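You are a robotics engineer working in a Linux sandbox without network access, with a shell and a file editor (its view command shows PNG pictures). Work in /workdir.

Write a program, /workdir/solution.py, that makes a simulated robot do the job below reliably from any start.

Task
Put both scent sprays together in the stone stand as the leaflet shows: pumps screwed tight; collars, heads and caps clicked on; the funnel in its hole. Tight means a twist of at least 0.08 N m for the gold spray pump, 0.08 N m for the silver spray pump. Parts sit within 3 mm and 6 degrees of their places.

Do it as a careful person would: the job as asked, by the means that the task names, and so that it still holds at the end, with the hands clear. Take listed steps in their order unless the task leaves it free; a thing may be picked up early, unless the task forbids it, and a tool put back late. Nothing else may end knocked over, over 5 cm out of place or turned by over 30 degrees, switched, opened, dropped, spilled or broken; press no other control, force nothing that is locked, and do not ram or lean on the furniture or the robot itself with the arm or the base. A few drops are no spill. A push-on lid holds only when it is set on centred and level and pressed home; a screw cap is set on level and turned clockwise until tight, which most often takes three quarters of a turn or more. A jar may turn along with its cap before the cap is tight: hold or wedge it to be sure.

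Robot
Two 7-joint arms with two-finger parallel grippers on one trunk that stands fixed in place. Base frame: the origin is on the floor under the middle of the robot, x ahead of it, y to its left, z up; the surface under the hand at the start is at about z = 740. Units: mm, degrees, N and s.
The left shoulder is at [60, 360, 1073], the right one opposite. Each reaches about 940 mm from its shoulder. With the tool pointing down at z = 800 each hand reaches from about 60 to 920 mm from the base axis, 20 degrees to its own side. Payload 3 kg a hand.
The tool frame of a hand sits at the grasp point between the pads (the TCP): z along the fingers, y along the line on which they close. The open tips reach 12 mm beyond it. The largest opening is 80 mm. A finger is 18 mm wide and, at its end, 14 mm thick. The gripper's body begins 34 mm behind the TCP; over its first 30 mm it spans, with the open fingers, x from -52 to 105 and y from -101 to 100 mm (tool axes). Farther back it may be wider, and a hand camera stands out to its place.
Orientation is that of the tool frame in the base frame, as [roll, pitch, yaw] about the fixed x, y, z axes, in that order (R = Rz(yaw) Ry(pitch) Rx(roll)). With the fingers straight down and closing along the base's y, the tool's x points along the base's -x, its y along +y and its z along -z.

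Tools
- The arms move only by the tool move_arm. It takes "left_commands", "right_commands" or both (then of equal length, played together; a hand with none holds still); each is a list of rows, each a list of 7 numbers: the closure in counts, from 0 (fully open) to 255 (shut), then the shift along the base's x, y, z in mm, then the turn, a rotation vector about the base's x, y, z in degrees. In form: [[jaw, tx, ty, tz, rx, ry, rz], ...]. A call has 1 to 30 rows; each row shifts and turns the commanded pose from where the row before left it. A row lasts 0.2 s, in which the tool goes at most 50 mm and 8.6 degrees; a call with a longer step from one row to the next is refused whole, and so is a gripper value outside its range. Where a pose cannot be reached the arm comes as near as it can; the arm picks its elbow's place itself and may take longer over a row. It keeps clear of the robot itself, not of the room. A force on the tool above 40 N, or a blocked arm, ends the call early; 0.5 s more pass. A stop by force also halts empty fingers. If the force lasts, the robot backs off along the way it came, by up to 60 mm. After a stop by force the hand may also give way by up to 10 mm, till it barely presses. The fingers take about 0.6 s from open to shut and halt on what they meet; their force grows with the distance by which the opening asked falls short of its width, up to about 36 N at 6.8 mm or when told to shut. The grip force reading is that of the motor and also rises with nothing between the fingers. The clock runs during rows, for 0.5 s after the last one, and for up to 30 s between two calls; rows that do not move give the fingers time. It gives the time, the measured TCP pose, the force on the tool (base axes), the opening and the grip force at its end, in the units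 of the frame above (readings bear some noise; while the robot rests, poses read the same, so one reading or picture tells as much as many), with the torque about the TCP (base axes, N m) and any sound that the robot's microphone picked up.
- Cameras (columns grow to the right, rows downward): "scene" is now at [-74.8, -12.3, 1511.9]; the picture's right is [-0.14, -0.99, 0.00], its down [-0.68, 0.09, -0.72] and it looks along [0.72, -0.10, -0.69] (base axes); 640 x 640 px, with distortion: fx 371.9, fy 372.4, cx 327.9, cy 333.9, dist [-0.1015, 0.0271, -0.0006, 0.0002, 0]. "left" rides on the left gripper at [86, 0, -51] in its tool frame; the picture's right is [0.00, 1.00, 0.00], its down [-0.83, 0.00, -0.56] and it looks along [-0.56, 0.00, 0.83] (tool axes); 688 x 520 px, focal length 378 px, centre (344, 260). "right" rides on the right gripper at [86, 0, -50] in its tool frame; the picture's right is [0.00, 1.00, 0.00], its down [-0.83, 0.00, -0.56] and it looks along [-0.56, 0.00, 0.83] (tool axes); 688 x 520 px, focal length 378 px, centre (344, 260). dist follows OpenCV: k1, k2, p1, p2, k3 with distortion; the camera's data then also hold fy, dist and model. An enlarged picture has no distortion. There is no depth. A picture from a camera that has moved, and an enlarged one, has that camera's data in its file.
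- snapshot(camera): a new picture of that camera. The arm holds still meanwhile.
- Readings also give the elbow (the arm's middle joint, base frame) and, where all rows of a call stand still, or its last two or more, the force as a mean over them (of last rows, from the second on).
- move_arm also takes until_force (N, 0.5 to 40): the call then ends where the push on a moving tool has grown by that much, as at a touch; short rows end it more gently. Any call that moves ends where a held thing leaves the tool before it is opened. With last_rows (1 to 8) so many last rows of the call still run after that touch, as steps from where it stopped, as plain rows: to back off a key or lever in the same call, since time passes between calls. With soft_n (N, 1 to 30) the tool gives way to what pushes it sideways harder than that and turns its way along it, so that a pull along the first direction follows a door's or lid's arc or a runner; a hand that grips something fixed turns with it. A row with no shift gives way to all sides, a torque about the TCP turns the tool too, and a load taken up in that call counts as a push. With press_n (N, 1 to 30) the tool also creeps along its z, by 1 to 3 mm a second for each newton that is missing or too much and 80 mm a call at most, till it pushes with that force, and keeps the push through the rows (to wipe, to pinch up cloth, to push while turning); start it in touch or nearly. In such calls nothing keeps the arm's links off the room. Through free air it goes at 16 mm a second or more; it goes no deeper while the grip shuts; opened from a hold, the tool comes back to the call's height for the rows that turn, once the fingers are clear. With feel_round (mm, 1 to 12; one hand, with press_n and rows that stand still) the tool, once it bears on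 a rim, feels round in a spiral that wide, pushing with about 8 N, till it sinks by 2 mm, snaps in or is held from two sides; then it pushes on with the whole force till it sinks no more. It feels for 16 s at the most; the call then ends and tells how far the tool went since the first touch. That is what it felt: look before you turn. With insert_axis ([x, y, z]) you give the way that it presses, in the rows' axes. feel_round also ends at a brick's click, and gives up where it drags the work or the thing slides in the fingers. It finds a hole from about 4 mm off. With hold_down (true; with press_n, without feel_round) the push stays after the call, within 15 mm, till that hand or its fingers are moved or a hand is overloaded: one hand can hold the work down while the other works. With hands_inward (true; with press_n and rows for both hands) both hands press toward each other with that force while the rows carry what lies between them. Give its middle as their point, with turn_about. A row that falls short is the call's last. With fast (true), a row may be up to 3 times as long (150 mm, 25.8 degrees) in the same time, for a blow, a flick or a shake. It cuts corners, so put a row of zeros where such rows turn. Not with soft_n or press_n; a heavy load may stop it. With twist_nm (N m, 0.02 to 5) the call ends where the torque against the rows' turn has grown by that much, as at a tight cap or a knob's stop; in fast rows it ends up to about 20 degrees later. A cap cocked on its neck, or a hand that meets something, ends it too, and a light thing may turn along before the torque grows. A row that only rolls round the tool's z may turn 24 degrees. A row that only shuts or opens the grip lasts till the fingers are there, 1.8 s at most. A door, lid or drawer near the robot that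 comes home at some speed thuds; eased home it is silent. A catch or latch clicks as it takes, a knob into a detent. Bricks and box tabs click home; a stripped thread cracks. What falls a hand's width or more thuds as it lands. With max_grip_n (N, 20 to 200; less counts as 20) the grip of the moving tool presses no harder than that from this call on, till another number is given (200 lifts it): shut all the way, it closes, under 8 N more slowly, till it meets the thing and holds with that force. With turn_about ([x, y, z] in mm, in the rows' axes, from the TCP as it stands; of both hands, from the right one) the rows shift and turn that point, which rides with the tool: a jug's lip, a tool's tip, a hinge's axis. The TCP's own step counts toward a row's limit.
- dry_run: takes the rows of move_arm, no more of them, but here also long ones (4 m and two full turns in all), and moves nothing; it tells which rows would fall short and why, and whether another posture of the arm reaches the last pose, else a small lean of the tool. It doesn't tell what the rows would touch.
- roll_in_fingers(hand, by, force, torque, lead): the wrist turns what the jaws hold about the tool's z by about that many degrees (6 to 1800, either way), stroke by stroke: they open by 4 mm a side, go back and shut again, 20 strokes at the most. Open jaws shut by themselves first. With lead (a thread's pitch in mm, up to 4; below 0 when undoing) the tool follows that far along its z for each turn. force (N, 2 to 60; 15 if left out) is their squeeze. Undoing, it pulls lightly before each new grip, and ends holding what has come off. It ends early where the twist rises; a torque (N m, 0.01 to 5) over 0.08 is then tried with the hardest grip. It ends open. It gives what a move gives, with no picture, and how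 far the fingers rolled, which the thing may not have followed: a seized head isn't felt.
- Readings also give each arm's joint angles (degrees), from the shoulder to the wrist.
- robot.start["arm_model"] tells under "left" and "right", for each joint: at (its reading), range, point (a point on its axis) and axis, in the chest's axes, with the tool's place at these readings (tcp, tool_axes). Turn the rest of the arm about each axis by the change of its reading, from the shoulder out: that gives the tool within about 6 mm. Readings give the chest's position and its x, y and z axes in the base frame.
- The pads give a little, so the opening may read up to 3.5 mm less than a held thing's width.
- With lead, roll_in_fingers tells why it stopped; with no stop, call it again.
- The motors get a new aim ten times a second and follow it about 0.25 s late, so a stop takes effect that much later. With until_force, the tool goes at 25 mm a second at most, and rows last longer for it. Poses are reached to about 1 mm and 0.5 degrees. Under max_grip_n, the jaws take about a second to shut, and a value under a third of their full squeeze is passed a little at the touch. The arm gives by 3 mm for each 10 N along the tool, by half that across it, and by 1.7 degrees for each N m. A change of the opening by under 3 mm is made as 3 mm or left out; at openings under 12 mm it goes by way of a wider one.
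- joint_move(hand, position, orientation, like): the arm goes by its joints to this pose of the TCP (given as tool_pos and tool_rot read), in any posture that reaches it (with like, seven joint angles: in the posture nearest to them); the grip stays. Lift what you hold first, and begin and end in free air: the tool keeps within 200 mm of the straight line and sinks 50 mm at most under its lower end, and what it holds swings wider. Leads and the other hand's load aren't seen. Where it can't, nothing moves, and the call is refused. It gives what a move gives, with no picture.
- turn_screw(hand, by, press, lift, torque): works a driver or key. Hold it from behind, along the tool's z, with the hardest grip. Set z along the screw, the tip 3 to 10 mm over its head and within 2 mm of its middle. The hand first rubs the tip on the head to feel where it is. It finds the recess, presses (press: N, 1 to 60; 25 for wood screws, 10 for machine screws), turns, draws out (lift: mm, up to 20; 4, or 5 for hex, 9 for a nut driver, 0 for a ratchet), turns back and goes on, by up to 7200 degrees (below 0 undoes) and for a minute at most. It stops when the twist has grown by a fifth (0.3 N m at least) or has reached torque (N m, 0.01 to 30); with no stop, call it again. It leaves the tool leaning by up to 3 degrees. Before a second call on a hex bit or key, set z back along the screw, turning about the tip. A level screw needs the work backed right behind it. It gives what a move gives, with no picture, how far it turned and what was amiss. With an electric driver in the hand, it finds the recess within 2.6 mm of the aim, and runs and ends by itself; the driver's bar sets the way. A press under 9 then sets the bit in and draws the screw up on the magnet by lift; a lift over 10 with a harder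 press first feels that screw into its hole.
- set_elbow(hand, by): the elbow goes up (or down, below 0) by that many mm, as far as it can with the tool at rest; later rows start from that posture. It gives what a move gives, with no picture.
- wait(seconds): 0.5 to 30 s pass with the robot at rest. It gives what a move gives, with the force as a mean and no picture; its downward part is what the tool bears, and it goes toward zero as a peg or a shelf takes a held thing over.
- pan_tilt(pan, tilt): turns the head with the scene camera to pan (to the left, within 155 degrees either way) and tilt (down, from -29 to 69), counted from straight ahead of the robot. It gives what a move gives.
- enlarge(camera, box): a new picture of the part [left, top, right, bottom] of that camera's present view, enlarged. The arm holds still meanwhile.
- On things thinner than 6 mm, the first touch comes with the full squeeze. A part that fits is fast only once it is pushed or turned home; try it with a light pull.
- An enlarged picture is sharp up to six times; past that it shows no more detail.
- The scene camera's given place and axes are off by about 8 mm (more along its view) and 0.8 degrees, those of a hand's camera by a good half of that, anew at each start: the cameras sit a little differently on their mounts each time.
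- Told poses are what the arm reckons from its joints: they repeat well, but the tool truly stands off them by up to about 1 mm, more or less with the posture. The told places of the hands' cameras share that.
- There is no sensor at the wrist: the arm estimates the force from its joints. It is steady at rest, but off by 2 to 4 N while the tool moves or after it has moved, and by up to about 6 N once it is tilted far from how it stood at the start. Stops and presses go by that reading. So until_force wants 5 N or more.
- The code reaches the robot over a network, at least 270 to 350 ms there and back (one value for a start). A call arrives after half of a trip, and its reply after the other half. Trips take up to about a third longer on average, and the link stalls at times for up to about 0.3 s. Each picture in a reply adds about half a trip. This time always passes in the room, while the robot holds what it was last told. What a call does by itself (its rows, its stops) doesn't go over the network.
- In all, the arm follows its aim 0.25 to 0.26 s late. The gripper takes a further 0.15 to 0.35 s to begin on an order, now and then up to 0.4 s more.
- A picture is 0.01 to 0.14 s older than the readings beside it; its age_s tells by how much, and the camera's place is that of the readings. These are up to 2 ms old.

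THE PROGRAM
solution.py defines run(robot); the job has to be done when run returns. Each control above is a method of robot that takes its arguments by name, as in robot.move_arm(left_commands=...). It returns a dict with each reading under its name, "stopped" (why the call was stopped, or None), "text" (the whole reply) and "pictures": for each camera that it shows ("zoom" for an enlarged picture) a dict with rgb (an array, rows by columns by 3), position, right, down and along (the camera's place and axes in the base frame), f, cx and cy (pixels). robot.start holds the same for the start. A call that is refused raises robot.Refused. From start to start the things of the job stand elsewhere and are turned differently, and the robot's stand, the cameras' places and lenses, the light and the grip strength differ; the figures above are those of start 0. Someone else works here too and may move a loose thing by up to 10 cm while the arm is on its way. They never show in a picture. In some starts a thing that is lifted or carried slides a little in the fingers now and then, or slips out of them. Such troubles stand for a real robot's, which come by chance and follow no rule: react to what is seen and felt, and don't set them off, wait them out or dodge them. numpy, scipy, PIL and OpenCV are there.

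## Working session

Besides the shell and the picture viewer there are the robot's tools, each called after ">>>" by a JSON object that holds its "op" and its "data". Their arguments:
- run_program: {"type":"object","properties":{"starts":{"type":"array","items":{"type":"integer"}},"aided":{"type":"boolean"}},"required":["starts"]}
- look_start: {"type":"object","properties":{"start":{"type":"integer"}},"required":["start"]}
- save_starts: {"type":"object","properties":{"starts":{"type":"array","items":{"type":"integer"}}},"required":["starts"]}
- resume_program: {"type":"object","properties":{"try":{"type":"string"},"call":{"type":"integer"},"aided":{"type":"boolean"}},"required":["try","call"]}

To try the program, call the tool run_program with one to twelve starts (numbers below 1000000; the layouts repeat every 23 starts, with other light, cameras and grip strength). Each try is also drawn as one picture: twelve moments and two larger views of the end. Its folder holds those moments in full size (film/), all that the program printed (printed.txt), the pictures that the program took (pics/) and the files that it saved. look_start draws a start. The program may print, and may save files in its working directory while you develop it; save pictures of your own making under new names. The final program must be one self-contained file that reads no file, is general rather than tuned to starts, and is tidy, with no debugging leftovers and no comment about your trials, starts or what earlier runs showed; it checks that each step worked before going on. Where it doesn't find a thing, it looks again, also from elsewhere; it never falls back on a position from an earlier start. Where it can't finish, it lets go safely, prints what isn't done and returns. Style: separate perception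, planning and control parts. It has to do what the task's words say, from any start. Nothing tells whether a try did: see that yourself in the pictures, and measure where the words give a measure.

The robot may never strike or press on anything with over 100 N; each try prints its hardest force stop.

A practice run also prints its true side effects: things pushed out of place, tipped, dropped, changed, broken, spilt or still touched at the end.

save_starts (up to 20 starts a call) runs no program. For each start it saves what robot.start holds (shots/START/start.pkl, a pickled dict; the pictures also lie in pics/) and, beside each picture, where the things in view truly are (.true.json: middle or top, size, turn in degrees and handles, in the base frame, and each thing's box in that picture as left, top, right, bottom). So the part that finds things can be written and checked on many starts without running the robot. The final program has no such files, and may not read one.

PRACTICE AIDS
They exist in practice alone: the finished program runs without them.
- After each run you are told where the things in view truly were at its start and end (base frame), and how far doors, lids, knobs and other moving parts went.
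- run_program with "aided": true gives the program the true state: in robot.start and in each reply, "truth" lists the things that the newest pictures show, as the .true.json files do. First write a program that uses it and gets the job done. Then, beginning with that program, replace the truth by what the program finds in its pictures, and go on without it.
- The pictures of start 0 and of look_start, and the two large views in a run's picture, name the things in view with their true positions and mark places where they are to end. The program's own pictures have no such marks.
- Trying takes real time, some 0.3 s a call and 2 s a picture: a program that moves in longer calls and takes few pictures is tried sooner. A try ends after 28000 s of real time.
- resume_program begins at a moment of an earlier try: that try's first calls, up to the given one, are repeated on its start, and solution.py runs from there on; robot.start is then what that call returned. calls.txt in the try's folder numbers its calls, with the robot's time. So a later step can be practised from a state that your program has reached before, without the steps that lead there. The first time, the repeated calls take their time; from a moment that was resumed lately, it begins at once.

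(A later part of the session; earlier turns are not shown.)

```bash
cd /workdir && cat src/15_things* src/25_find*
```

```text
TABLE, TALLEST = 740.0, 111.0
WORK_AREA = np.array([[260.0, -660.0], [1060.0, 660.0]])


@dataclass(frozen=True)
class Kind:
    """What is known beforehand of a kind of thing."""
    shape: Shape
    hub: float              # height of the middle of its coloured bulk
    step: float             # how finely to search for it
    leans: tuple = (0,)     # how its axis can lean when it rests on a flat top
    period: float = 0       # the turn about its axis after which it looks the same; 0 if round
    zones: tuple = ()       # (from, to, width): where along its axis it can be gripped
    free: float = 0         # over its seat by this much, it is clear of everything
    entry: float = 0        # over its seat by this much, it may catch on a rim
    loose: float = 0        # over its seat by this much at most, it has gone in
    home: float = 2.8       # over its seat by this much at most, as seen, it is all the way down
    landing: float = 0      # over its seat by this much, it is let go
    fastening: str = "rest"

    @property
    def turn_step(self):
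        """How finely to search for the way it is turned."""
        return math.degrees(2.2 * self.step / np.linalg.norm(self.shape.corners - (0, 0, self.hub), axis=1).max())


KINDS = {
    "leaflet": Kind(LEAFLET, 130, 8, period=360),
    "stand": Kind(STAND, 20, 4, period=360),
    "rack": Kind(RACK, 35, 5, period=180),
    "flacon": Kind(FLACON, 34, 2.5, (0, 90), 90, ((24, 58, 34),), free=18, entry=18, loose=2),
    "pump": Kind(PUMP, 57, 1.8, (90,), 0, ((50, 63, 21),),
                 free=60, entry=20, loose=8.5, landing=4, fastening="screw"),
    "collar": Kind(COLLAR, 7, 1.5, (0, 107, 180), 0, ((4, 15, 27.3), (0, 4, 34)),
                   free=24, entry=15, loose=4, fastening="click"),
    "head": Kind(HEAD, 9, 1.0, (0, 90, 180), 0, ((0, 15, 14),), free=8, entry=7, loose=6.7, fastening="click"),
    "cap": Kind(CAP, 21, 2.0, (0, 90, 180), 0, ((3, 35, 34),),
                free=30, entry=11, loose=7, home=4.5, fastening="click"),
    "funnel": Kind(FUNNEL, 31, 1.5, (67, 180), 0, ((28, 36, 30),), free=15, entry=15, loose=2),
}


def resting(kind, xy, level, yaw, lean):
    """The pose of a thing that rests on a level with its hub over xy."""
    rotation = turn([0, 0, yaw]) @ turn([0, lean, 0])
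    hub = rotation[:, 2] * kind.hub
    return pose((xy[0] - hub[0], xy[1] - hub[1], level - (kind.shape.corners @ rotation[2]).min()), rotation)


class Thing:
    """Something in the room. Its pose is kept relative to what carries it, if anything does."""

    def __init__(self, shape, carrier=None, offset=None):
        self.shape, self.carrier, self.offset = shape, carrier, offset

    @property
    def known(self):
        return self.offset is not None and (self.carrier is None or self.carrier.known)

    @property
    def pose(self):
        return self.offset if self.carrier is None else self.carrier.pose @ self.offset

    def put(self, place, carrier=None):
        self.carrier = carrier
        self.offset = place if carrier is None else inverse(carrier.pose) @ place

    def contains(self, point):
        return any(piece.distance(apply(inverse(self.pose), point)) < 0 for piece in self.shape.pieces)

    def rides_on(self, other):
        return self.carrier is not None and (self.carrier is other or self.carrier.rides_on(other))


class Item(Thing):
    """A thing of the job. A part has a seat: a position on its base."""

    def __init__(self, name, colour, base=None, seat=None):
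        self.name, self.colour, self.kind = name, colour, KINDS[name.split()[-1]]
        super().__init__(self.kind.shape)
        self.base, self.seat = base, seat
        self.last_pose = None
        self.in_heap = False    # it lies on or against others, where one look doesn't find it
        self.locked = False     # it was heard to snap or felt to be tight, or needs neither
        self.fastened = False   # and was then seen in its place

    @property
    def hub(self):
        return apply(self.pose, (0, 0, self.kind.hub))

    @property
    def top(self):
        return apply(self.pose, self.shape.corners)[:, 2].max()

    @property
    def bottom(self):
        return apply(self.pose, self.shape.corners)[:, 2].min()

    @property
    def goal(self):
        return self.base.pose @ pose(self.seat)

    def off_seat(self):
        """How far it is beside its seat, how far above it, and how much it leans."""
        miss = self.pose[:3, 3] - self.goal[:3, 3]
        return math.hypot(*miss[:2]), miss[2], lean_of(self.pose)

    def is_engaged(self):
        """Whether it is lower than the rims on which it could have caught."""
        return self.off_seat()[1] < self.kind.entry - 2

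    def is_on_seat(self):
        """Whether it has gone into or onto its seat, fastened or not."""
        beside, above, lean = self.off_seat()
        return (self.is_engaged() or above < self.kind.loose) and above > -3 and beside < 2.5 and lean < 12

    def found_at(self, place):
        self.put(place)
        if self.base and self.base.known and self.is_on_seat():
            self.put(place, self.base)
        else:
            self.locked = self.fastened = False

    def lose(self):
        if self.known:
            self.last_pose = self.pose
        self.carrier, self.offset, self.in_heap = None, None, False


class World:
    """The things on the table. The parts are listed in the order of the leaflet's steps."""

    def __init__(self):
        self.leaflet, self.rack, self.stand = Item("leaflet", None), Item("rack", "gold"), Item("stone stand", "grey")
        pink = Item("pink flacon", "red", self.stand, (POCKET_PLACES[0], 0, POCKET_FLOOR))
        blue = Item("blue flacon", "blue", self.stand, (POCKET_PLACES[1], 0, POCKET_FLOOR))
        self.parts = [pink, blue]
        for kind, height in (("pump", 13.6), ("collar", 62), ("head", 79)):
            self.parts += [Item("gold " + kind, "gold", pink, (0, 0, height)),
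                           Item("silver " + kind, "grey", blue, (0, 0, height))]
        self.parts += [Item("red cap", "red", pink, (0, 0, 66)), Item("blue cap", "blue", blue, (0, 0, 66)),
                       Item("funnel", "grey", self.stand, (HOLE_PLACE, 0, STAND_HEIGHT - SPOUT))]
        self.items = [self.leaflet, self.rack, self.stand] + self.parts
        self.leaflet_evidence = 0.0
        self.glimpses = []      # patches in which nothing was made out: (colour, eye, a point on the line of sight)

    def known(self):
        return [item for item in self.items if item.known]

    def loose(self):
        return [part for part in self.parts if part.known and part.carrier is None]

    def forget(self, colour):
        """Gives up the loose parts of a colour, so that they are told apart afresh."""
        for part in self.loose():
            if part.colour == colour:
                part.lose()

    def with_riders(self, item):
        return [item] + [other for other in self.items if other.rides_on(item)]

    def whole(self, item):
        """The shape of a thing together with all that sits on it."""
        members = [(item.shape, pose())]
        for rider in self.with_riders(item)[1:]:
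            place = rider.offset if rider.carrier is item else rider.carrier.offset @ rider.offset
            members.append((rider.shape, place))
        return joined(members, max(item.kind.step / 1.6, 1.5)) if members[1:] else item.shape


SURE = 0.36     # a fit with a score over this is believed


def colour_masks(view):
    """For each colour of the job's things, where it shows."""
    redness, yellowness = np.moveaxis(view.tint(), -1, 0)
    masks = {"gold": (yellowness > 0.22) & (redness < 0.45),
             "red": (redness > 0.25) & (yellowness < 0),
             "blue": (yellowness < -0.26) & (redness < 0.1)}
    fringe = cv2.dilate((masks["red"] | masks["blue"]).astype(np.uint8), np.ones((7, 7))) > 0
    masks["grey"] = (yellowness < -0.05) & (np.abs(redness + 0.03) < 0.1) & ~fringe
    return masks


@dataclass
class Spot:
    """A patch of one colour that no known thing explains."""
    mask: np.ndarray
    pixel: np.ndarray   # the middle of its bulk
    point: np.ndarray   # about where that is in the room
    area: float         # in square mm

    def share_in(self, outline):
        return (outline & self.mask).sum() / self.mask.sum()


def spots_in(world, view, colour):
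    """The patches of a colour that lie wholly in a picture, largest first."""
    bearers = [item for item in (world.stand, world.rack) if item.colour != colour]
    mask = colour_masks(view)[colour] & view.in_work_area() & view.without(*bearers).uncovered(3)
    _, labels, stats, centres = cv2.connectedComponentsWithStats(mask.astype(np.uint8))
    spots = []
    for label in 1 + np.argsort(-stats[1:, cv2.CC_STAT_AREA])[:20]:
        scale = view.scale_at(view.on_level(centres[label], TABLE + 10))
        area = stats[label, cv2.CC_STAT_AREA] / scale ** 2
        if area > 35 and view.contains(np.cumsum(stats[label, :4].reshape(2, 2), axis=0), 0).all():
            patch = labels == label
            width = round(scale * max(2 * math.sqrt(area), 18)) | 1
            bulk = cv2.blur(patch.astype(np.float32), (width, width), borderType=cv2.BORDER_CONSTANT)
            pixel = np.argwhere(bulk > 0.97 * bulk.max()).mean(axis=0)[::-1]
            spots.append(Spot(patch, pixel, view.on_level(pixel, TABLE + 10), area))
    return spots


def may_be(item, spot):
    """Whether a spot is of a size that this thing can show."""
    return 0.1 < spot.area / item.shape.radius ** 2 < 4.5 or item.kind is KINDS["pump"] and 80 < spot.area < 900


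def stances(world, view, item, spot):
    """The ways in which a thing may rest where a spot shows, each as a list of poses."""
    kind = item.kind
    supports = [(None, TABLE, lean) for lean in kind.leans]
    for support, top in ((world.stand, TABLE + STAND_HEIGHT), (world.rack, TABLE + RACK_HEIGHT)):
        if item.base and support.known:
            supports += [(support, top, lean) for lean in kind.leans]
            supports += [(support, top - SPOUT, 0)] * (kind is KINDS["funnel"])
    for support, level, lean in supports:
        height = apply(resting(kind, (0, 0), level, 0, lean), (0, 0, kind.hub))[2]
        x, y, _ = view.on_level(spot.pixel, height)
        if support and support.shape.pieces[0].distance(apply(inverse(support.pose), (x, y, TABLE + 10))) > 6:
            continue
        period = kind.period if lean % 180 == 0 else 360
        count = max(1, math.ceil(period / kind.turn_step))
        yield [resting(kind, (x, y), level, period * k / count, lean) for k in range(count)]


def settled(view, shape, place, step):
    """Fits the pose of a thing that rests on something."""
    lying = 20 < lean_of(place) < 160
    axes = turn([0, 0, heading(place[:3, 2])]) if lying else np.eye(3)
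    place = refined(view, shape, place, (3, 3, 0.1, 0.01, 0.01, 5), (1.6 * step, step), axes)
    return refined(view, shape, place, (2, 2, 0.3, 0.01, 1.0 if lying else 0.01, 3), (0.6 * step, 0.5, 0.35), axes)


def followed(view, shape, place, step, reach, turning):
    """Fits anew a resting thing that may be up to 'reach' off: (score, pose).

    Its height is left some play, as the hand may truly be higher or lower than it reads.
    """
    lying = 20 < lean_of(place) < 160
    axes = turn([0, 0, heading(place[:3, 2])]) if lying else np.eye(3)
    spread, reaches = (2, 2, 0.8, 0.01, 1.0 if lying else 0.01, turning), (2 * step, step + 0.2, 0.5, 0.3, 0.3)
    shifts = grid(spaced(reach, step), spaced(reach, step), [0]) @ view.camera[:3, :3].T
    rough = best_shift(view, shape, place, shifts, step)[1]
    return best_of(view, shape, [refined(view, shape, place, spread, reaches, axes, (start - place)[:3, 3])
                                 for start in (place, rough)])


def on_axis(view, part):
    """Fits a part over its seat. One picture tells its height only if it is taken to be on the seat's axis."""
    step, axes = part.kind.step / 2, turn([0, 0, heading(view.eye - part.goal[:3, 3])])
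    shifts = (grid([0], spaced(2, step), spaced(part.kind.entry, step)) + part.kind.entry / 2 * UP) @ axes.T
    places = [refined(view, part.shape, start, (0.001, 1, 3, 2, 0.05, 1), (3 * step, step, 0.5, 0.3, 0.3), axes)
              for start in (part.goal, best_shift(view, part.shape, part.goal, shifts, step)[1])]
    return best_of(view, part.shape, places)


def sight_score(view, shape, place):
    """The edge score, lowered if much of the shape is hidden."""
    return edge_score(view, shape, place) * math.sqrt(min(view.share_shown(shape, place) / 0.7, 1))


def share_coloured(view, item, place):
    """How much of a thing's outline is filled with its colour."""
    outline = view.silhouette(item.shape, place)
    return (colour_masks(view)[item.colour] & outline).sum() / (outline.sum() + 1)


def likeness(view, shape, place, spot):
    """How well a pose explains both the edges and a patch of colour, from 0 to 1, and how many edges it has."""
    explained = spot.share_in(view.silhouette(shape, place, 2))
    return sight_score(view, shape, place) * explained, len(view.edges(shape, place)[0])


def evidence(score, edge_count):
    """How much speaks for a fit: what it scores over chance counts more the more edges it has."""
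    return (score - 0.2) * edge_count ** 0.3


def recognise(world, view, items, spot):
    """Which of these things a spot shows and how it lies: (likeness, thing, pose)."""
    found, sight = [], spot.point - view.eye
    for item in items:
        step, shape, results = item.kind.step, world.whole(item), []
        options = list(stances(world, view, item, spot))
        if item.last_pose is not None and spot.share_in(view.silhouette(shape, item.last_pose)) > 0:
            options.append([item.last_pose])
        # The spot may be the thing's top alone, which shows farther off than the thing is.
        reach, nearer = 4 + 0.25 * item.shape.radius, 5 * min(math.hypot(*sight[:2]) / -sight[2], 2)
        wide = grid(spaced(reach + nearer, step) - nearer, spaced(reach, step), [0]) @ turn([0, 0, -heading(sight)])
        for poses, shifts in itertools.product(options, (step * grid((-1, 0, 1), (-1, 0, 1), [0]), wide)):
            rough = sorted((best_shift(view, shape, place, shifts, step) for place in poses), key=lambda r: -r[0])
            places = [settled(view, shape, place, step) for _, place in rough[:2]]
            results += [(*likeness(view, shape, place, spot), place) for place in places]
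        if item.base and item.base.known and spot.share_in(view.silhouette(shape, item.goal)) > 0.5:
            place = on_axis(view, item)[1]
            score, shown = likeness(view, shape, place, spot)
            results.append((1.15 * score, 2 * shown, place))
        score, shown, place = max(results, key=lambda r: evidence(*r[:2]))
        # A small shape may fit within a larger thing's patch, but it leaves the patch's corners bare.
        filled = spot.share_in(view.silhouette(shape, place))
        found.append((score > SURE, evidence(score * filled ** 2, shown), score, item, place))
    return max(found, key=lambda r: r[:2])[2:]


def meeting_points(lines, fewest):
    """The points over the table at which some lines of sight (an eye and a point each) meet, the clearest first."""
    lines, found = np.reshape(lines, (-1, 2, 3)), []
    while len(lines):
        eyes, ways = lines[:, 0], lines[:, 1] - lines[:, 0]
        points = np.vstack([eyes + ways * (TABLE + z - eyes[:, 2:]) / ways[:, 2:] for z in np.arange(8, TALLEST, 4)])
        misses = np.linalg.norm(np.cross(points[:, None] - eyes, ways), axis=2) / np.linalg.norm(ways, axis=1)
        best = (np.exp(-(misses / 12) ** 2).sum(axis=1) - np.abs(points[:, 2] - TABLE - 20) / 400).argmax()
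        meeting = misses[best] < 24
        found += [points[best]] * int(meeting.sum() >= fewest)
        lines = lines[~meeting]
    return found


def hiding_places(world, part):
    """Where to look for a part: at unexplained patches of its colour and at other parts, near where it last was."""
    points = meeting_points([line for colour, *line in world.glimpses if colour == part.colour], 1)
    points = [point for point in points if abs(point[1]) < WORK_AREA[1, 1] - 130]   # not at the next furniture
    points += [other.hub for other in world.loose()]
    last = part.pose if part.known else part.last_pose
    if last is not None:
        points.sort(key=lambda point: math.dist(point, apply(last, part.kind.hub * UP)))
    return [point for k, point in enumerate(points) if all(math.dist(point, other) > 30 for other in points[:k])]


def any_stance(views, item, point):
    """Finds a thing near a point, however it is propped, from two pictures: (score, pose)."""
    kind, shape, step, rough = item.kind, item.shape, item.kind.step, []
    steepest = min(max(kind.leans) + 60, 180)
    across = grid(spaced(20, step), spaced(20, step), [0]) @ views[0].camera[:3, :3].T
    for lean in range(0, steepest + 1, 10):
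        period = max(360 * math.sin(math.radians(lean)), kind.period)
        for yaw in np.linspace(0, 360, 1 + int(period / kind.turn_step), endpoint=False):
            rotation = turn([0, 0, yaw]) @ turn([0, lean, 0])
            first, place = best_shift(views[0], shape, pose(point, rotation) @ pose(-kind.hub * UP), across, step)
            sight = apply(place, kind.hub * UP) - views[0].eye
            along = spaced(24, step)[:, None] * sight / np.linalg.norm(sight)
            second, place = best_shift(views[1], shape, place, along, step)
            rough.append((first + second, place))
    starts, found = [(1, place) for _, place in sorted(rough, key=lambda r: -r[0])[:10]], []
    if item.known:
        starts.append((1.2, item.pose))     # where it is believed to be counts a little more
    for weight, place in starts:
        sightings = [(view, shape, functools.partial(nudged, place)) for view in views]
        place = nudged(place, fit(sightings, 6 * [6], (2 * step, 1.5 * step, step, 0.6, 0.35)))
        possible = (lean_of(place) <= steepest and apply(place, shape.corners)[:, 2].min() > TABLE - 4
                    and max(share_coloured(view, item, place) for view in views) > 0.1)
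        found.append((possible * weight * min(sight_score(view, shape, place) for view in views), place))
    return max(found, key=lambda r: r[0])


def find_leaflet(view):
    """The leaflet stands at the back of the table and faces the robot: (score, pose)."""
    shifts = grid(spaced(160, 8), spaced(280, 8), [0])
    rough = [best_shift(view, LEAFLET, pose((930, y, TABLE), turn([0, 0, yaw])), shifts, 8)
             for y in (-100, 100) for yaw in spaced(24, 3)]
    places = [refined(view, LEAFLET, place, (10, 10, 0.5, 0.05, 0.05, 3), (12, 8, 5, 3))
              for _, place in sorted(rough, key=lambda r: -r[0])[:4]]
    return max(((edge_score(view, LEAFLET, place, 1.5), place) for place in places), key=lambda r: r[0])
```

```bash
cd /workdir && cat src/27_camera* && cat rv.py && cat build.py && cat dev/trace.py && cat dev/drops.py
```

```text
class Camera:
    """A hand's camera. What it finds goes into the world."""

    def __init__(self, arm, world):
        self.arm, self.world = arm, world
        self.lens = arm.robot.start["pictures"][arm.side]
        axes = Rotation.from_matrix(np.column_stack([self.lens[key] for key in ("right", "down", "along")]))
        self.mount = inverse(arm.pose) @ pose(self.lens["position"], axes.as_matrix())
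        self.table_tint = (0, 0)

    def picture(self, points=None):
        """The whole picture, or the part of it that shows these points, enlarged."""
        if points is None:
            return self.arm.robot.snapshot(camera=self.arm.side)["pictures"][self.arm.side]
        wide = View(self.lens, self.arm.pose @ self.mount)
        pixels = wide.project(points)
        size = wide.size * np.clip((np.ptp(pixels, axis=0) / wide.size).max(), 1 / 6, 0.9)
        corner = np.clip((pixels.min(axis=0) + pixels.max(axis=0) - size) / 2, 0, wide.size - size)
        box = [int(value) for value in (*corner, *(corner + size))]
        return self.arm.robot.enlarge(camera=self.arm.side, box=box)["pictures"]["zoom"]

    def view(self, points=None):
        covers = self.arm.hand() + self.world.known()
        return View(self.picture(points), self.arm.pose @ self.mount, covers, self.table_tint)

    def view_of(self, points, margin):
        corners = grid(*zip(np.min(points, axis=0) - margin, np.max(points, axis=0) + margin))
        return self.view((corners + np.mean(corners, axis=0) * 0.2) / 1.2)

    def view_of_seat(self, part):
        """A close view of a part together with its seat and the top of what bears that."""
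        around = ring(36, STAND_HEIGHT - part.seat[2]) if part.base is self.world.stand else ring(24, 45 - part.seat[2])
        return self.view_of(np.vstack([apply(part.pose, part.shape.corners), apply(part.goal, around)]), 6)

    def calibrate(self):
        """Learns from the open fingers where the camera truly sits. Tells whether that worked."""
        wide = View(self.picture(), self.mount)
        marks = finger_marks(self.arm.opening).points
        close_ups = [View(self.picture(apply(self.arm.pose, grid((-14, 14), (y - 14, y + 14), (-22, 14)))), self.mount)
                     for y in (marks[:, 1].min() + 17, marks[:, 1].max() - 17)]
        mount, score = camera_mount(wide, close_ups, self.arm.opening)
        if score > 0.55:
            self.mount = mount
        return score > 0.55

    def overview(self):
        """A look from high up, which also shows the table's colour and the leaflet."""
        view, leaflet = self.view(), self.world.leaflet
        if self.world.leaflet_evidence < 2.8:   # where only a corner shows, a drawing on it may pass for its edge
            score, place = find_leaflet(view.without(leaflet))
            weight = evidence(score, len(view.without(leaflet).edges(LEAFLET, place)[0]))
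            if score > 0.55 and weight > self.world.leaflet_evidence:
                leaflet.put(place)
                view.covers[leaflet], self.world.leaflet_evidence = place, weight
        view.table_tint = (0, 0)
        self.table_tint = view.table_tint = np.median(view.tint()[view.in_work_area() & view.uncovered()], axis=0)
        return view

    def scan(self, view):
        """Forgets the things that a wide view shows to be gone, and looks for all that are missing."""
        for item in self.world.known():
            if item.carrier is None and item.colour and self.is_gone(view, item):
                view = view.without(*self.world.with_riders(item))
                item.lose()
        for colour in ("red", "blue", "gold", "grey"):
            for spot in spots_in(self.world, view, colour)[:8]:
                if self.identify(colour, spot):
                    view.covers.update({item: item.pose for item in self.world.known()})
                else:
                    self.world.glimpses.append((colour, view.eye, spot.point))

    def is_gone(self, view, item):
        view = view.without(*self.world.with_riders(item))
        if view.share_shown(item.shape, item.pose, 3) < 0.75 or view.scale_at(item.hub) < 0.8:
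            return False
        return share_coloured(view, item, item.pose) < 0.08 or edge_score(view, item.shape, item.pose, 2.5) < 0.25

    def can_see(self, item):
        view = View(self.lens, self.arm.pose @ self.mount, self.arm.hand() + self.world.known())
        return view.without(item).share_shown(item.shape, item.pose) > 0.25

    def identify(self, colour, spot):
        """Takes a close look at a spot and tells whether it is one of the missing things."""
        missing = [item for item in self.world.items if item.colour == colour and item.offset is None]
        radii = [item.shape.radius for item in missing if may_be(item, spot)]
        if not radii:
            return False
        view = self.view_of([spot.point], 0.9 * max(radii) + 28)
        spots = [other for other in spots_in(self.world, view, colour)
                 if math.dist(other.point, spot.point) < 25 and other.area > spot.area / 3]
        if not spots:
            return False
        items = [item for item in missing if may_be(item, spot) or may_be(item, spots[0])]
        score, item, place = recognise(self.world, view, items, spots[0])
        if score > SURE:
            item.found_at(place)
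            if item.last_pose is None and 0 in item.kind.leans and lean_of(place) > 20:
                item.lose()     # half hidden, a standing thing may seem to lie: a second look decides
        return score > SURE

    def sort_out(self, views, colour, near):
        """Makes out the parts of a heap in two close views. Those in it may all have moved."""
        heap = [part for part in self.world.loose() if math.dist(part.hub, near) < 40]
        views = [view.without(*heap) for view in views]
        lines = [(view.eye, spot.point) for view in views for spot in spots_in(self.world, view, colour)]
        points = [point for point in meeting_points(lines, 2) if math.dist(point, near) < 60]
        point = min(points or [near], key=lambda point: math.dist(point, near))
        parts, made_out = heap + [part for part in self.world.parts if part.offset is None], []
        for score, place, part in sorted(((*any_stance(views, part, point), part) for part in parts),
                                         key=lambda r: -r[0]):
            if score > SURE and not any(other.contains(apply(place, part.kind.hub * UP)) for other in made_out):
                part.found_at(place)
                part.in_heap = True
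                made_out.append(part)

    def track(self, item, view=None):
        """Measures a resting thing anew. Gives how far it was off, or None if it isn't there."""
        shape, step = self.world.whole(item), item.kind.step
        view = (view or self.view_of(apply(item.pose, shape.corners), 12)).without(*self.world.with_riders(item))
        score, place = followed(view, shape, item.pose, step / 2, 4 * step, 4)
        if score < SURE:
            return None
        before = item.hub
        item.put(place, item.carrier)
        return math.dist(before, item.hub)

    def track_seat(self, part, view):
        """Measures a part's seat anew, in a close view. Tells whether it is still there."""
        stand = self.world.stand
        group = [item for item in self.world.with_riders(stand) if item is not part]
        # A flacon has play in its pocket, and what sits on it shows more clearly than its glass.
        nearest = [stand] if part.base is stand else [item for item in group if item.carrier is part.base]
        found = False
        for shown, reach in ((group, 4), (nearest or [part.base], 1.2)):
            goal = part.goal
            shape = joined([(item.shape, inverse(goal) @ item.pose) for item in shown])
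            level = goal if found else pose((TABLE - stand.pose[2, 3]) * UP) @ goal
            score, place = followed(view.without(*shown), shape, level, 0.4, reach, 0.5 if stand in shown else 0.01)
            if score > SURE:
                stand.put(place @ inverse(goal) @ stand.pose)
                view, found = view.with_moved(*group), True
        return found and max(score, edge_score(view.without(part.base), part.base.shape, part.base.pose, 0.8)) > SURE

    def measure_held(self, part, view, leeway=24):
        """Measures how a part lies between the fingers, where it may have slid, or turned by up to 'leeway'."""
        view, axes, step = view.without(part), self.arm.pose[:3, :3], part.kind.step / 2
        across = np.cross(part.hub - view.eye, axes[:, 1])
        shifts = spaced(10, step)[:, None] * across / np.linalg.norm(across)
        turned = [self.arm.pose @ pose(rotation=turn([0, angle, 0])) @ part.offset
                  for angle in spaced(leeway, 100 * step / part.shape.radius)]
        rough = sorted(((*best_shift(view, part.shape, place, shifts, step), place) for place in turned),
                       key=lambda r: -r[0])
        spread, reaches = (2, 0.2, 2, 1.5, min(leeway / 2, 3), 0.3), (2 * step, step, step, 0.5, 0.3, 0.3)
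        places = [refined(view, part.shape, place, spread, reaches, axes, (start - place)[:3, 3])
                  for _, start, place in [(0, part.pose, part.pose)] + rough[:5]]
        score, place = best_of(view, part.shape, places)
        if score > SURE:
            part.put(place, self.arm)
        return score > SURE

    def measure_seated(self, part, view):
        """Measures a part that should be on its seat, or on the way down to it."""
        score, place = on_axis(view.without(part), part)
        if score > SURE:
            part.put(place, part.base)
        return score > SURE


# replay helpers for saved views
from dv import *
import sys,cv2
def rundir(d='-'):
    return sorted(glob.glob('/workdir/runs/*'))[-1] if d=='-' else sorted(glob.glob(f'/workdir/runs/{int(str(d).split(":")[0]):03d}_start'+(str(d).split(':')+['*'])[1]))[-1]
def load(d='-'): return pickle.load(open(rundir(d)+'/views.pkl','rb'))
class FakeArm:
    known,carrier=True,None
    def __init__(s,r): s.pose=r['tool']; s.opening=r['opening']; s.side=r['side']
    def rides_on(s,_): return False
    def hand(s): return [Thing(FINGER, s, p) for p in finger_poses(s.opening)] + [Thing(PALM, s, pose())]
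def rebuild(r):
    W=World(); arm=FakeArm(r); by={i.name:i for i in W.items}
    for i in W.items:
        if i.name in r['world']:
            P,c=r['world'][i.name]; i.put(P, by[c] if c in by else (arm if c==r['side'] else None))
    rgb=cv2.imdecode(r['jpg'],1)
    v=View(dict(rgb=rgb,f=r['f'],cx=r['c'][0],cy=r['c'][1]),r['cam'],arm.hand()+W.known(),r['tint'])
    return W,by,arm,v
def sheet(V,idx,out='tmp/m.png',cols=4,w=450):
    ims=[]
    for k in idx:
        r=V[k]; W,by,arm,v=rebuild(r); fits=dict(r['fits'])
        for n,P in fits.items(): 
            if by[n].carrier is None or not by[n].known or 1: v.covers[by[n]]=P
        im=None
        for n,P in fits.items():
            vv=v.without(by[n]); 
            if im is not None: vv.rgb=np.array(im)
            im=overlay(vv,[(by[n].shape,P)],f"{k} "+list(fits)[0])
        ims.append(im if im is not None else overlay(v,[],str(k)))
    mont(ims,out,cols,w)
if __name__=='__main__':
    V=load(sys.argv[1]); idx=[]
    for a in sys.argv[2].split(','):
        idx+=list(range(int(a.split('-')[0]),int(a.split('-')[-1])+1))
    sheet(V,[i for i in idx if i<len(V)],cols=int(sys.argv[3]) if len(sys.argv)>3 else 4,w=int(sys.argv[4]) if len(sys.argv)>4 else 450)
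import glob,sys
src=''.join(open(f).read() for f in sorted(glob.glob('/workdir/src/*.py')))
open('/workdir/lib.py','w').write(src)
extra=''.join(open('/workdir/dev/'+f).read() for f in sys.argv[1:])
open('/workdir/solution.py','w').write(src+extra)


# ---- dev tracing
import pickle, time, traceback, builtins, sys
_log=open('log.txt','w'); np.set_printoptions(precision=2,suppress=True,linewidth=200)
def log(*a): builtins.print(*a,file=_log,flush=True)
def print(*a):
    builtins.print(*a); log('PRINT',*a); e=sys.exc_info()[1]
    if e is not None and not isinstance(e,Setback): log(traceback.format_exc()); builtins.print('UNEXPECTED',type(e))
_NM={'gold spray pump':'gold pump','silver spray pump':'silver pump','gold spray head':'gold head','silver spray head':'silver head','red flacon cap':'red cap','blue flacon cap':'blue cap','little funnel':'funnel','scent spray leaflet':'leaflet'}
class Proxy:
    def __init__(s,r): s.r=r; s.start=r.start; s.Refused=r.Refused; s.n=0; s.truth={}; s.t=0
    def __getattr__(s,name):
        def f(**k):
            r=getattr(s.r,name)(**k); s.n+=1
            for t in r.get('truth') or []: s.truth[_NM.get(t['name'],t['name'])]=t
            if name=='dry_run':
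                if 'every row is in reach' not in r: log('  dry_run FAIL',r['text'][:110].replace('\n',' '))
            elif 'time' in r and name not in('snapshot','enlarge'):
                s.t=r['time']; h=[h for h in('left','right') if h+'_commands' in k or k.get('hand')==h][0]; rows=k.get(h+'_commands'); 
                std=('tool_pos','tool_rot','contact_force','moment','gripper_width','grip_force','joint angles','elbow','mean force','chest position','chest axes','pan, tilt','time','text','pictures','truth','stopped',' hand)','stops so far',"tool's z of")
                log(f"  [{r['time']:.0f}] {name[:4]} {h[0]}",f"{len(rows)}x j{rows[-1][0]} {np.sum(rows,0)[1:].round(1).tolist()}" if rows else '',{a:b for a,b in k.items() if 'commands' not in a and a not in('insert_axis','hand')} or '',f"-> {r[h+'_tool_pos']} F{r[h+'_contact_force']} w{r[h+'_gripper_width']} q{[round(q) for q in r[h+'_joint angles']]}",'STOP '+str(r['stopped']).replace('the force on the tool changed by as much as was asked','UF').split('hand):')[-1].split('; the commanded')[0] if r['stopped'] else '',{a:b for a,b in r.items() if not a.endswith(std)} or '')
            return r
        return f
_views=[]; _job=None
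def _pp(P): return f"{P[:3,3].round(1).tolist()} lean {lean_of(P):.1f} hd {heading(P[:3,2]) if 20<lean_of(P)<160 else heading(P[:3,0]):.1f}"
def _tr(n):
    t=_job.arms[0].robot.truth.get(n); return f"T{t['centre'][:2]} {t['foot_top_z']} tilt{t['tilt']}" if t else ''
def _wrap(cls,name,show):
    old=getattr(cls,name) if cls else globals()[name]
    def f(*a,**k):
        t=time.process_time(); r=old(*a,**k); dt=time.process_time()-t
        try: m=show(r,*a,**k)
        except Exception as e: m=f'{name} showerr {e!r}'
        if m: log(m,f'({dt:.1f}s)' if dt>1 else '')
        return r
    if cls: setattr(cls,name,f)
    else: globals()[name]=f
def _announce(name):
    old=getattr(Job,name)
    def f(s,*a,**k):
        log('==',name,*[x.name if isinstance(x,Item) else x.side if isinstance(x,Arm) else round(x,1) if isinstance(x,(int,float)) else '' for x in a]); return old(s,*a,**k)
    setattr(Job,name,f)
for _n in('approach','deliver','line_up','tighten','set_down','inspect','look_from_above','search_for','make_room'): _announce(_n)
def _keep(v,c,*a,**k):
    v.n=len(_views); W=c.world
    _views.append(dict(jpg=cv2.imencode('.jpg',v.rgb,[1,95])[1],f=v.focal,c=v.centre+.5,cam=v.camera,tint=v.table_tint,tool=c.arm.pose,opening=c.arm.opening,side=c.arm.side,t=c.arm.robot.t,
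        world={i.name:(i.pose,getattr(i.carrier,'name',None) or getattr(i.carrier,'side',None)) for i in W.known()},truth=dict(c.arm.robot.truth),fits=[]))
_wrap(Camera,'view',_keep)
_last=[0]
_es=edge_score
def edge_score(view,shape,place,tolerance=.3):
    s=_es(view,shape,place,tolerance); _last.append(s); return s
def _best(): m=max(_last[-2:]); return f'v{len(_views)-1} s{m:.2f}'
def _fit(n,P): _views[-1]['fits'].append((n,P))
def _rec(r,world,view,items,spot):
    if r[1]: _fit(r[1].name,r[2])
    return f" recog v{len(_views)-1} {[i.name for i in items]} a{spot.area:.0f} -> {r[0]:.2f} "+(f"{r[1].name} {_pp(r[2])} {_tr(r[1].name)}" if r[1] else '')
_wrap(None,'recognise',_rec)
def _any(r,views,item,point):
    _fit(item.name,r[1]); _views[-2]['fits'].append((item.name,r[1]))
    return f" any v{len(_views)-1} {item.name} at {point.round(0)} -> {r[0]:.2f} {_pp(r[1])} hub {apply(r[1],item.kind.hub*UP).round(0)} {_tr(item.name)}"
_wrap(None,'any_stance',_any)
_wrap(None,'camera_mount',lambda r,w,*a:f"calib {r[1]:.2f} {r[0][:3,3]-w.camera[:3,3]} {turn_between(w.camera,r[0])}")
_wrap(None,'find_leaflet',lambda r,*a:f"leaflet {r[0]:.2f} {_pp(r[1])} {_tr('leaflet')}")
_wrap(Camera,'is_gone',lambda r,c,v,i:f" GONE {i.name} v{v.n}" if r else None)
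def _trk(r,c,i,*a):
    _fit(i.name,i.pose); return f" track {i.name} {_best()} moved {r if r is None else round(r,2)} {_pp(i.pose)} {_tr(i.name)}"
_wrap(Camera,'track',_trk)
def _sea(r,c,i,*a):
    for o in c.world.with_riders(c.world.stand):
        if o is not i: _fit(o.name,o.pose)
    return f" seat {_best()} {np.round(_last[-4:],2)} {r} goal {i.goal[:3,3]} miss {(i.pose-i.goal)[:3,3]} lean {lean_of(i.pose):.1f}"
_wrap(Camera,'track_seat',_sea)
def _hld(r,c,i,*a):
    _fit(i.name,i.pose); g=Grip.of_held(i,0); return f" held {i.name} {_best()} {r} o{g.origin} slant {g.slant:.1f} spin {g.spin:.1f} {_tr(i.name)}"
_wrap(Camera,'measure_held',_hld)
def _std(r,c,i,*a):
    if r: _fit(i.name,i.pose)
    return f" seated {i.name} {_best()} {r} {np.round(i.off_seat(),2) if r else ''} {_tr(i.name)}"
_wrap(Camera,'measure_seated',_std)
_wrap(Job,'take',lambda r,j,p,m:f" taken o{p.offset[:3,3]}")
_wrap(Planner,'plan',lambda m,pl,p,*a,**k:f"plan {p.name}: "+(f"{m.arm.side} {m.aim} slant {m.grip.slant:.1f} o{m.grip.origin} c{m.grip.cost:.1f} start {None if m.start is None else m.start.round(1)} end {None if m.end is None else m.end.round(1)}" if m else 'NONE'))
_wrap(Planner,'boxed_in',lambda r,*a:'== boxed_in '+str([p.name for p in r]))
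_wrap(Arm,'screw',lambda r,a,*k:"   roll yaws "+str([(t['yaw'],t['foot_top_z']) for n,t in a.robot.truth.items() if 'pump' in n]))
def main(job): job.run()
def run(robot):
    global _job
    t=time.time()
    try: _job=Job(Proxy(robot)); main(_job)
    except BaseException: log(traceback.format_exc()); builtins.print(traceback.format_exc()[-300:])
    finally:
        log('END real',round(time.time()-t),'cpu',round(time.process_time()),'calls',_job.arms[0].robot.n,'views',len(_views)); pickle.dump(_views,open('views.pkl','wb'))

# stress test: drop parts onto others, then see whether they are fetched out again
def _drop(job,name,onto,offset,gap,rng):
    W=job.world; N={i.name:i for i in W.items}; part,other=N[name],N[onto]
    if not(part.known and other.known): return False
    job.planner.shunned={a:[] for a in job.arms}
    _so=Planner.stopovers; at=apply(other.pose,(*offset,other.kind.hub))
    def near(s,p):
        rows=_so(s,p); rows=rows[np.abs(np.abs(rows[:,4])-(lean_of(p.pose) if p.name!='funnel' else 67))<12]; rows[:,:2]+=at[:2]-np.array([apply(pose(r[:3],turn([0,0,r[3]])@turn([0,r[4],0])),p.kind.hub*UP)[:2] for r in rows]); rows[:,2]+=other.top-TABLE+25; return rows
    Planner.stopovers=near
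    try: move=job.approach(part,('stopover',))
    finally: Planner.stopovers=_so
    if move is None: return False
    arm=move.arm; job.take(part,move); arm.rise(40)
    at=apply(other.pose,(*offset,other.kind.hub))
    job.travel(arm,move.end); spec=arm.spec; spec[:2]+=at[:2]-part.hub[:2]
    top=max([o.top for o in W.known() if o is not part and o is not W.leaflet and math.dist(o.hub[:2],at[:2])<45]+[other.top])
    low=min(part.bottom,arm.pose[2,3]-16)
    spec[2]+=top+gap-low
    job.travel(arm,spec); arm.feel_to(spec); arm.open_to(arm.opening+22); arm.run([[arm.jaw,0,0,0,0,0,0]]*5); arm.rise(60); part.lose()
    arm.robot.snapshot(camera=arm.side)
    log('#### DROPPED',name,'onto',onto,_tr(name),_tr(onto)); return True
def _fetch(job,name):
    part={i.name:i for i in job.world.items}[name]
    fails=0
    for k in range(9):
        if not job.attempt(job.recover): continue
        if not part.known or fails>=2: fails=0; job.attempt(job.search_for,part); continue
        def step(part):
            move=job.approach(part,ASIDE)
            if move is None:
                job.look_from_above(part); move=job.approach(part,ASIDE)
            if move is None: job.make_room(part) if hasattr(job,'make_room') else job.move_aside(job.planner.hindrance(part)); raise Setback('made room')
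            job.take(part,move); job.set_down(move.arm,part,move.end)
        if job.attempt(step,part):
            print('#### FETCHED',name,'tries',k+1); return True
        fails+=1
    print('#### FAILED',name,_tr(name)); return False
SCEN=[[('gold pump','gold collar',(0,0),3),('silver pump','red cap',(0,0),2),('silver collar','silver head',(6,0),3),('funnel','rack',(20,24),3),('blue cap','gold pump',(0,0),3)],
      [('silver pump','silver collar',(2,0),3),('gold pump','stone stand',(20,42),3),('red cap','gold collar',(8,0),3),('silver collar','stone stand',(-10,-40),3),('blue flacon','gold collar',(10,0),3)],
      [('gold collar','gold pump',(0,0),3),('silver head','stone stand',(0,44),0),('gold pump','gold head',(0,0),2),('funnel','stone stand',(0,-46),3),('pink flacon','stone stand',(-45,6),3)]]
SCEN.append([('funnel','rack',(0,0),'wall'),('gold pump','stone stand',(0,0),'wall'),('red cap','rack',(0,0),'wall'),('silver head','rack',(0,0),'wall'),('silver pump','rack',(0,0),'wall')])
def _wall(job,name,onto):
    """sets a part down lying along a wall: the fingers hold it from above, opened little"""
    W=job.world; N={i.name:i for i in W.items}; part,wall=N[name],N[onto]; half=36 if onto!='rack' else 20
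    side=min((1,-1),key=lambda s:apply(wall.pose,(0,s*50,0))[0]); out=wall.pose[:3,1]*side; hd=heading(wall.pose[:3,0])
    lean=67 if name=='funnel' else 90; r={'funnel':15,'pump':10.5,'cap':17,'head':7}[name.split()[-1]]
    at=apply(wall.pose,(0,side*(half+r+36),0)); _so=Planner.stopovers; job.planner.shunned={a:[] for a in job.arms}
    def along(s,p): return np.array([[*resting(p.kind,at[:2],TABLE,y,lean)[:3,3],y+f,lean*(1 if f==0 else -1),0] for y in (hd,hd+180) for f in (0,180)])
    Planner.stopovers=along
    try: move=job.approach(part,('stopover',))
    finally: Planner.stopovers=_so
    if move is None: return False
    arm=move.arm; job.take(part,move); job.set_down(arm,part,move.end); job.look_for(arm,part)
    # push it against the wall with the shut fingers
    spec=np.array([*(part.hub[:2]+out[:2]*(r+16)),TABLE+15,heading(-out),22]); job.travel(arm,raised(spec,40)); arm.open_to(0); arm.move(raised(spec,25)); arm.feel_to(spec)
    gap=(part.hub-wall.pose[:3,3])@out-half-r; spec[:2]-=out[:2]*(gap+2); arm.move(spec,step=3); spec[:2]+=out[:2]*8; arm.move(spec); arm.rise(70); arm.open_to(80); part.lose()
    arm.robot.snapshot(camera=arm.side); log('#### DROPPED',name,'onto',onto,_tr(name)); return True
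def main(job):
    for step in (job.prepare,job.recover): job.attempt(step)
    rng=0
    for sc in SCEN[3]:
        ok=[False]
        def d(): ok[0]=_wall(job,*sc[:2]) if sc[3]=='wall' else _drop(job,*sc,rng)
        job.attempt(d)
        if ok[0]: _fetch(job,sc[0])
        else: print('#### NOT DROPPED',sc[0])
        job.attempt(job.recover)
def _which(job):
    import os; return int(os.getcwd().split('start')[-1])%len(SCEN) if 'start' in os.getcwd() else int(abs(job.arms[0].robot.start['left_tool_pos'][0])*10)%len(SCEN)
```

```bash
cd /workdir && grep -n "recog\|PRINT\|GONE\|^==" runs/047_start106/log.txt | cut -c1-200 | sed -n 40,130p
```

```text
220: recog v64 ['silver pump'] a378 -> 0.50 silver pump [651.3, -39.3, 750.4] lean 89.6 hd -87.2  
228:== set_down right silver pump 
236:== approach silver pump 
241: recog v68 ['silver pump'] a500 -> 0.54 silver pump [410.0, 198.0, 751.1] lean 89.7 hd -75.3  
249:== deliver left silver pump
255:== line_up left silver pump 45.0 64 1.0
259:== line_up left silver pump 45.0 23 0.5
271:== inspect left silver pump
277:== approach silver pump 
280:== inspect left silver pump
288:== tighten left silver pump
299:== inspect left silver pump
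302:== approach gold collar 
306: recog v80 ['gold collar'] a704 -> 0.77 gold collar [592.0, 261.5, 739.9] lean 0.0 hd -0.3  
314:== deliver left gold collar
325:== line_up left gold collar -75.0 28 1.0
327:PRINT gold collar: it slipped out of the fingers
343: recog v97 ['gold collar'] a149 -> 0.15 gold collar [916.4, -528.8, 757.5] lean 107.0 hd 110.6  
350: recog v102 ['gold collar'] a254 -> 0.22 gold collar [941.9, -530.4, 757.5] lean 106.5 hd 95.0  
351: recog v103 ['gold collar'] a73 -> 0.40 gold collar [833.6, -529.2, 757.8] lean 108.7 hd 93.1  
352:== approach gold collar 
355: recog v105 ['gold collar'] a116 -> 0.33 gold collar [887.7, -538.1, 757.4] lean 106.1 hd 90.7  
356:PRINT gold collar: the gold collar isn't where it was
360: recog v108 ['gold collar'] a265 -> 0.22 gold collar [938.8, -530.6, 757.6] lean 107.4 hd 92.6  
362: recog v110 ['gold collar'] a157 -> 0.33 gold collar [904.5, -529.4, 757.5] lean 106.8 hd 103.2  
368: recog v116 ['gold collar'] a960 -> 0.02 gold collar [906.3, -465.6, 757.6] lean 106.9 hd -60.5  
378:== search_for gold collar
386:PRINT a place to look at is out of reach
391:PRINT gold collar: it isn't found
394: recog v132 ['gold collar'] a137 -> 0.41 gold collar [791.5, -530.8, 757.8] lean 108.8 hd 92.0  
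395:== approach gold collar 
398: recog v135 ['gold collar'] a134 -> 0.37 gold collar [859.9, -536.2, 757.4] lean 105.7 hd 89.2  
402: recog v138 ['gold collar'] a468 -> 0.34 gold collar [940.8, -525.9, 757.7] lean 107.7 hd -89.8  
403:PRINT gold collar: the gold collar isn't where it was
407: recog v141 ['gold collar'] a265 -> 0.23 gold collar [939.1, -531.6, 757.6] lean 107.3 hd 93.7  
409: recog v145 ['gold collar'] a184 -> 0.31 gold collar [904.2, -532.6, 757.5] lean 106.6 hd 102.8  
424:== search_for gold collar
428: recog v162 ['gold collar', 'gold head'] a141 -> 0.30 gold collar [782.5, -529.6, 757.8] lean 109.0 hd 91.2  
429: recog v163 ['gold collar', 'gold head'] a273 -> 0.20 gold collar [941.1, -531.0, 757.5] lean 107.0 hd 92.8  
430: recog v164 ['gold collar', 'gold head'] a56 -> 0.41 gold collar [793.5, -529.6, 757.8] lean 108.9 hd 92.6  
432: GONE gold collar v165 
433: recog v166 ['gold collar', 'gold head'] a99 -> 0.29 gold collar [684.1, -531.6, 757.5] lean 107.0 hd 104.0  
434: recog v167 ['gold collar', 'gold head'] a173 -> 0.33 gold collar [902.9, -532.5, 757.5] lean 106.4 hd 102.3  
437: recog v170 ['gold collar', 'gold head'] a312 -> 0.72 gold head [531.3, 267.1, 739.8] lean 0.0 hd -0.2  
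441: recog v173 ['gold collar'] a1002 -> 0.05 gold collar [923.2, -516.1, 740.0] lean 0.0 hd 0.0  
459:PRINT a place to look at is out of reach
468:PRINT gold collar: it isn't found
471: recog v191 ['gold collar'] a277 -> 0.22 gold collar [939.3, -530.5, 757.6] lean 107.3 hd 93.8  
473: recog v194 ['gold collar'] a72 -> 0.30 gold collar [676.0, -530.7, 757.5] lean 106.8 hd 101.5  
474: recog v195 ['gold collar'] a163 -> 0.33 gold collar [903.1, -530.6, 757.5] lean 107.0 hd 103.3  
481: recog v202 ['gold collar'] a1095 -> 0.04 gold collar [930.0, -497.8, 755.0] lean 180.0 hd 180.0  
488:== search_for gold collar
500:PRINT a place to look at is out of reach
509:PRINT gold collar: it isn't found
512: recog v221 ['gold collar'] a259 -> 0.20 gold collar [939.7, -532.4, 757.5] lean 106.5 hd 96.4  
514: recog v225 ['gold collar'] a88 -> 0.31 gold collar [668.5, -527.2, 757.6] lean 107.7 hd 88.6  
515: recog v226 ['gold collar'] a156 -> 0.32 gold collar [905.9, -533.0, 757.5] lean 106.5 hd 102.9  
516: recog v227 ['gold collar'] a87 -> 0.29 gold collar [675.7, -531.6, 757.6] lean 107.6 hd 101.9  
523: recog v233 ['gold collar'] a1054 -> 0.03 gold collar [933.5, -518.9, 755.0] lean 180.0 hd -180.0  
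530:== search_for gold collar
538:PRINT a place to look at is out of reach
554:PRINT gold collar: it isn't found
559: recog v255 ['gold collar'] a259 -> 0.21 gold collar [934.3, -531.3, 757.6] lean 107.5 hd 93.3  
561: recog v257 ['gold collar'] a108 -> 0.30 gold collar [677.8, -530.9, 757.5] lean 106.8 hd 95.6  
562: recog v258 ['gold collar'] a181 -> 0.32 gold collar [902.8, -531.8, 757.5] lean 106.7 hd 103.2  
563: recog v259 ['gold collar'] a89 -> 0.32 gold collar [668.0, -526.8, 757.6] lean 107.5 hd 88.6  
570: recog v265 ['gold collar'] a1331 -> 0.02 gold collar [893.1, -465.3, 757.5] lean 106.9 hd -60.4  
577:== search_for gold collar
582: recog v276 ['gold collar', 'gold head'] a40 -> 0.37 gold collar [838.8, -529.6, 757.8] lean 108.8 hd 91.5  
584: recog v278 ['gold head'] a86 -> 0.11 gold head [679.8, -521.2, 756.1] lean 180.0 hd 180.0  
585: recog v279 ['gold head'] a180 -> 0.18 gold head [896.5, -527.9, 747.1] lean 90.0 hd -0.5  
587: recog v281 ['gold head'] a457 -> 0.15 gold head [905.1, -525.5, 747.0] lean 90.2 hd 179.8  
590: recog v284 ['gold head'] a314 -> 0.74 gold head [531.6, 267.2, 739.8] lean 0.0 hd 1.3  
591:== approach gold collar 
594: recog v286 ['gold collar'] a138 -> 0.31 gold collar [889.9, -538.1, 757.4] lean 106.4 hd 91.0  
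595:PRINT gold collar: the gold collar isn't where it was
599: recog v289 ['gold collar'] a70 -> 0.41 gold collar [828.2, -529.9, 757.8] lean 108.7 hd 92.0  
600:== approach gold collar 
603: recog v291 ['gold collar'] a100 -> 0.34 gold collar [886.8, -536.5, 757.3] lean 105.1 hd 83.3  
604:PRINT gold collar: the gold collar isn't where it was
608: recog v295 ['gold collar'] a246 -> 0.22 gold collar [937.5, -532.6, 757.6] lean 107.0 hd 91.9  
610: recog v297 ['gold collar'] a164 -> 0.31 gold collar [901.7, -531.2, 757.5] lean 106.6 hd 103.4  
616: recog v302 ['gold collar'] a1271 -> 0.02 gold collar [916.6, -469.8, 757.6] lean 107.1 hd -59.7  
626:== search_for gold collar
631:PRINT a place to look at is out of reach
657:PRINT gold collar: it isn't found
661: recog v327 ['gold collar'] a271 -> 0.20 gold collar [940.4, -532.6, 757.6] lean 107.0 hd 90.7  
662: recog v329 ['gold collar'] a42 -> 0.36 gold collar [866.5, -531.0, 757.8] lean 109.3 hd 92.6  
663:== approach gold collar 
666:PRINT gold collar: the gold collar isn't where it was
672: recog v334 ['gold collar'] a255 -> 0.23 gold collar [938.4, -531.9, 757.6] lean 107.1 hd 92.8  
```

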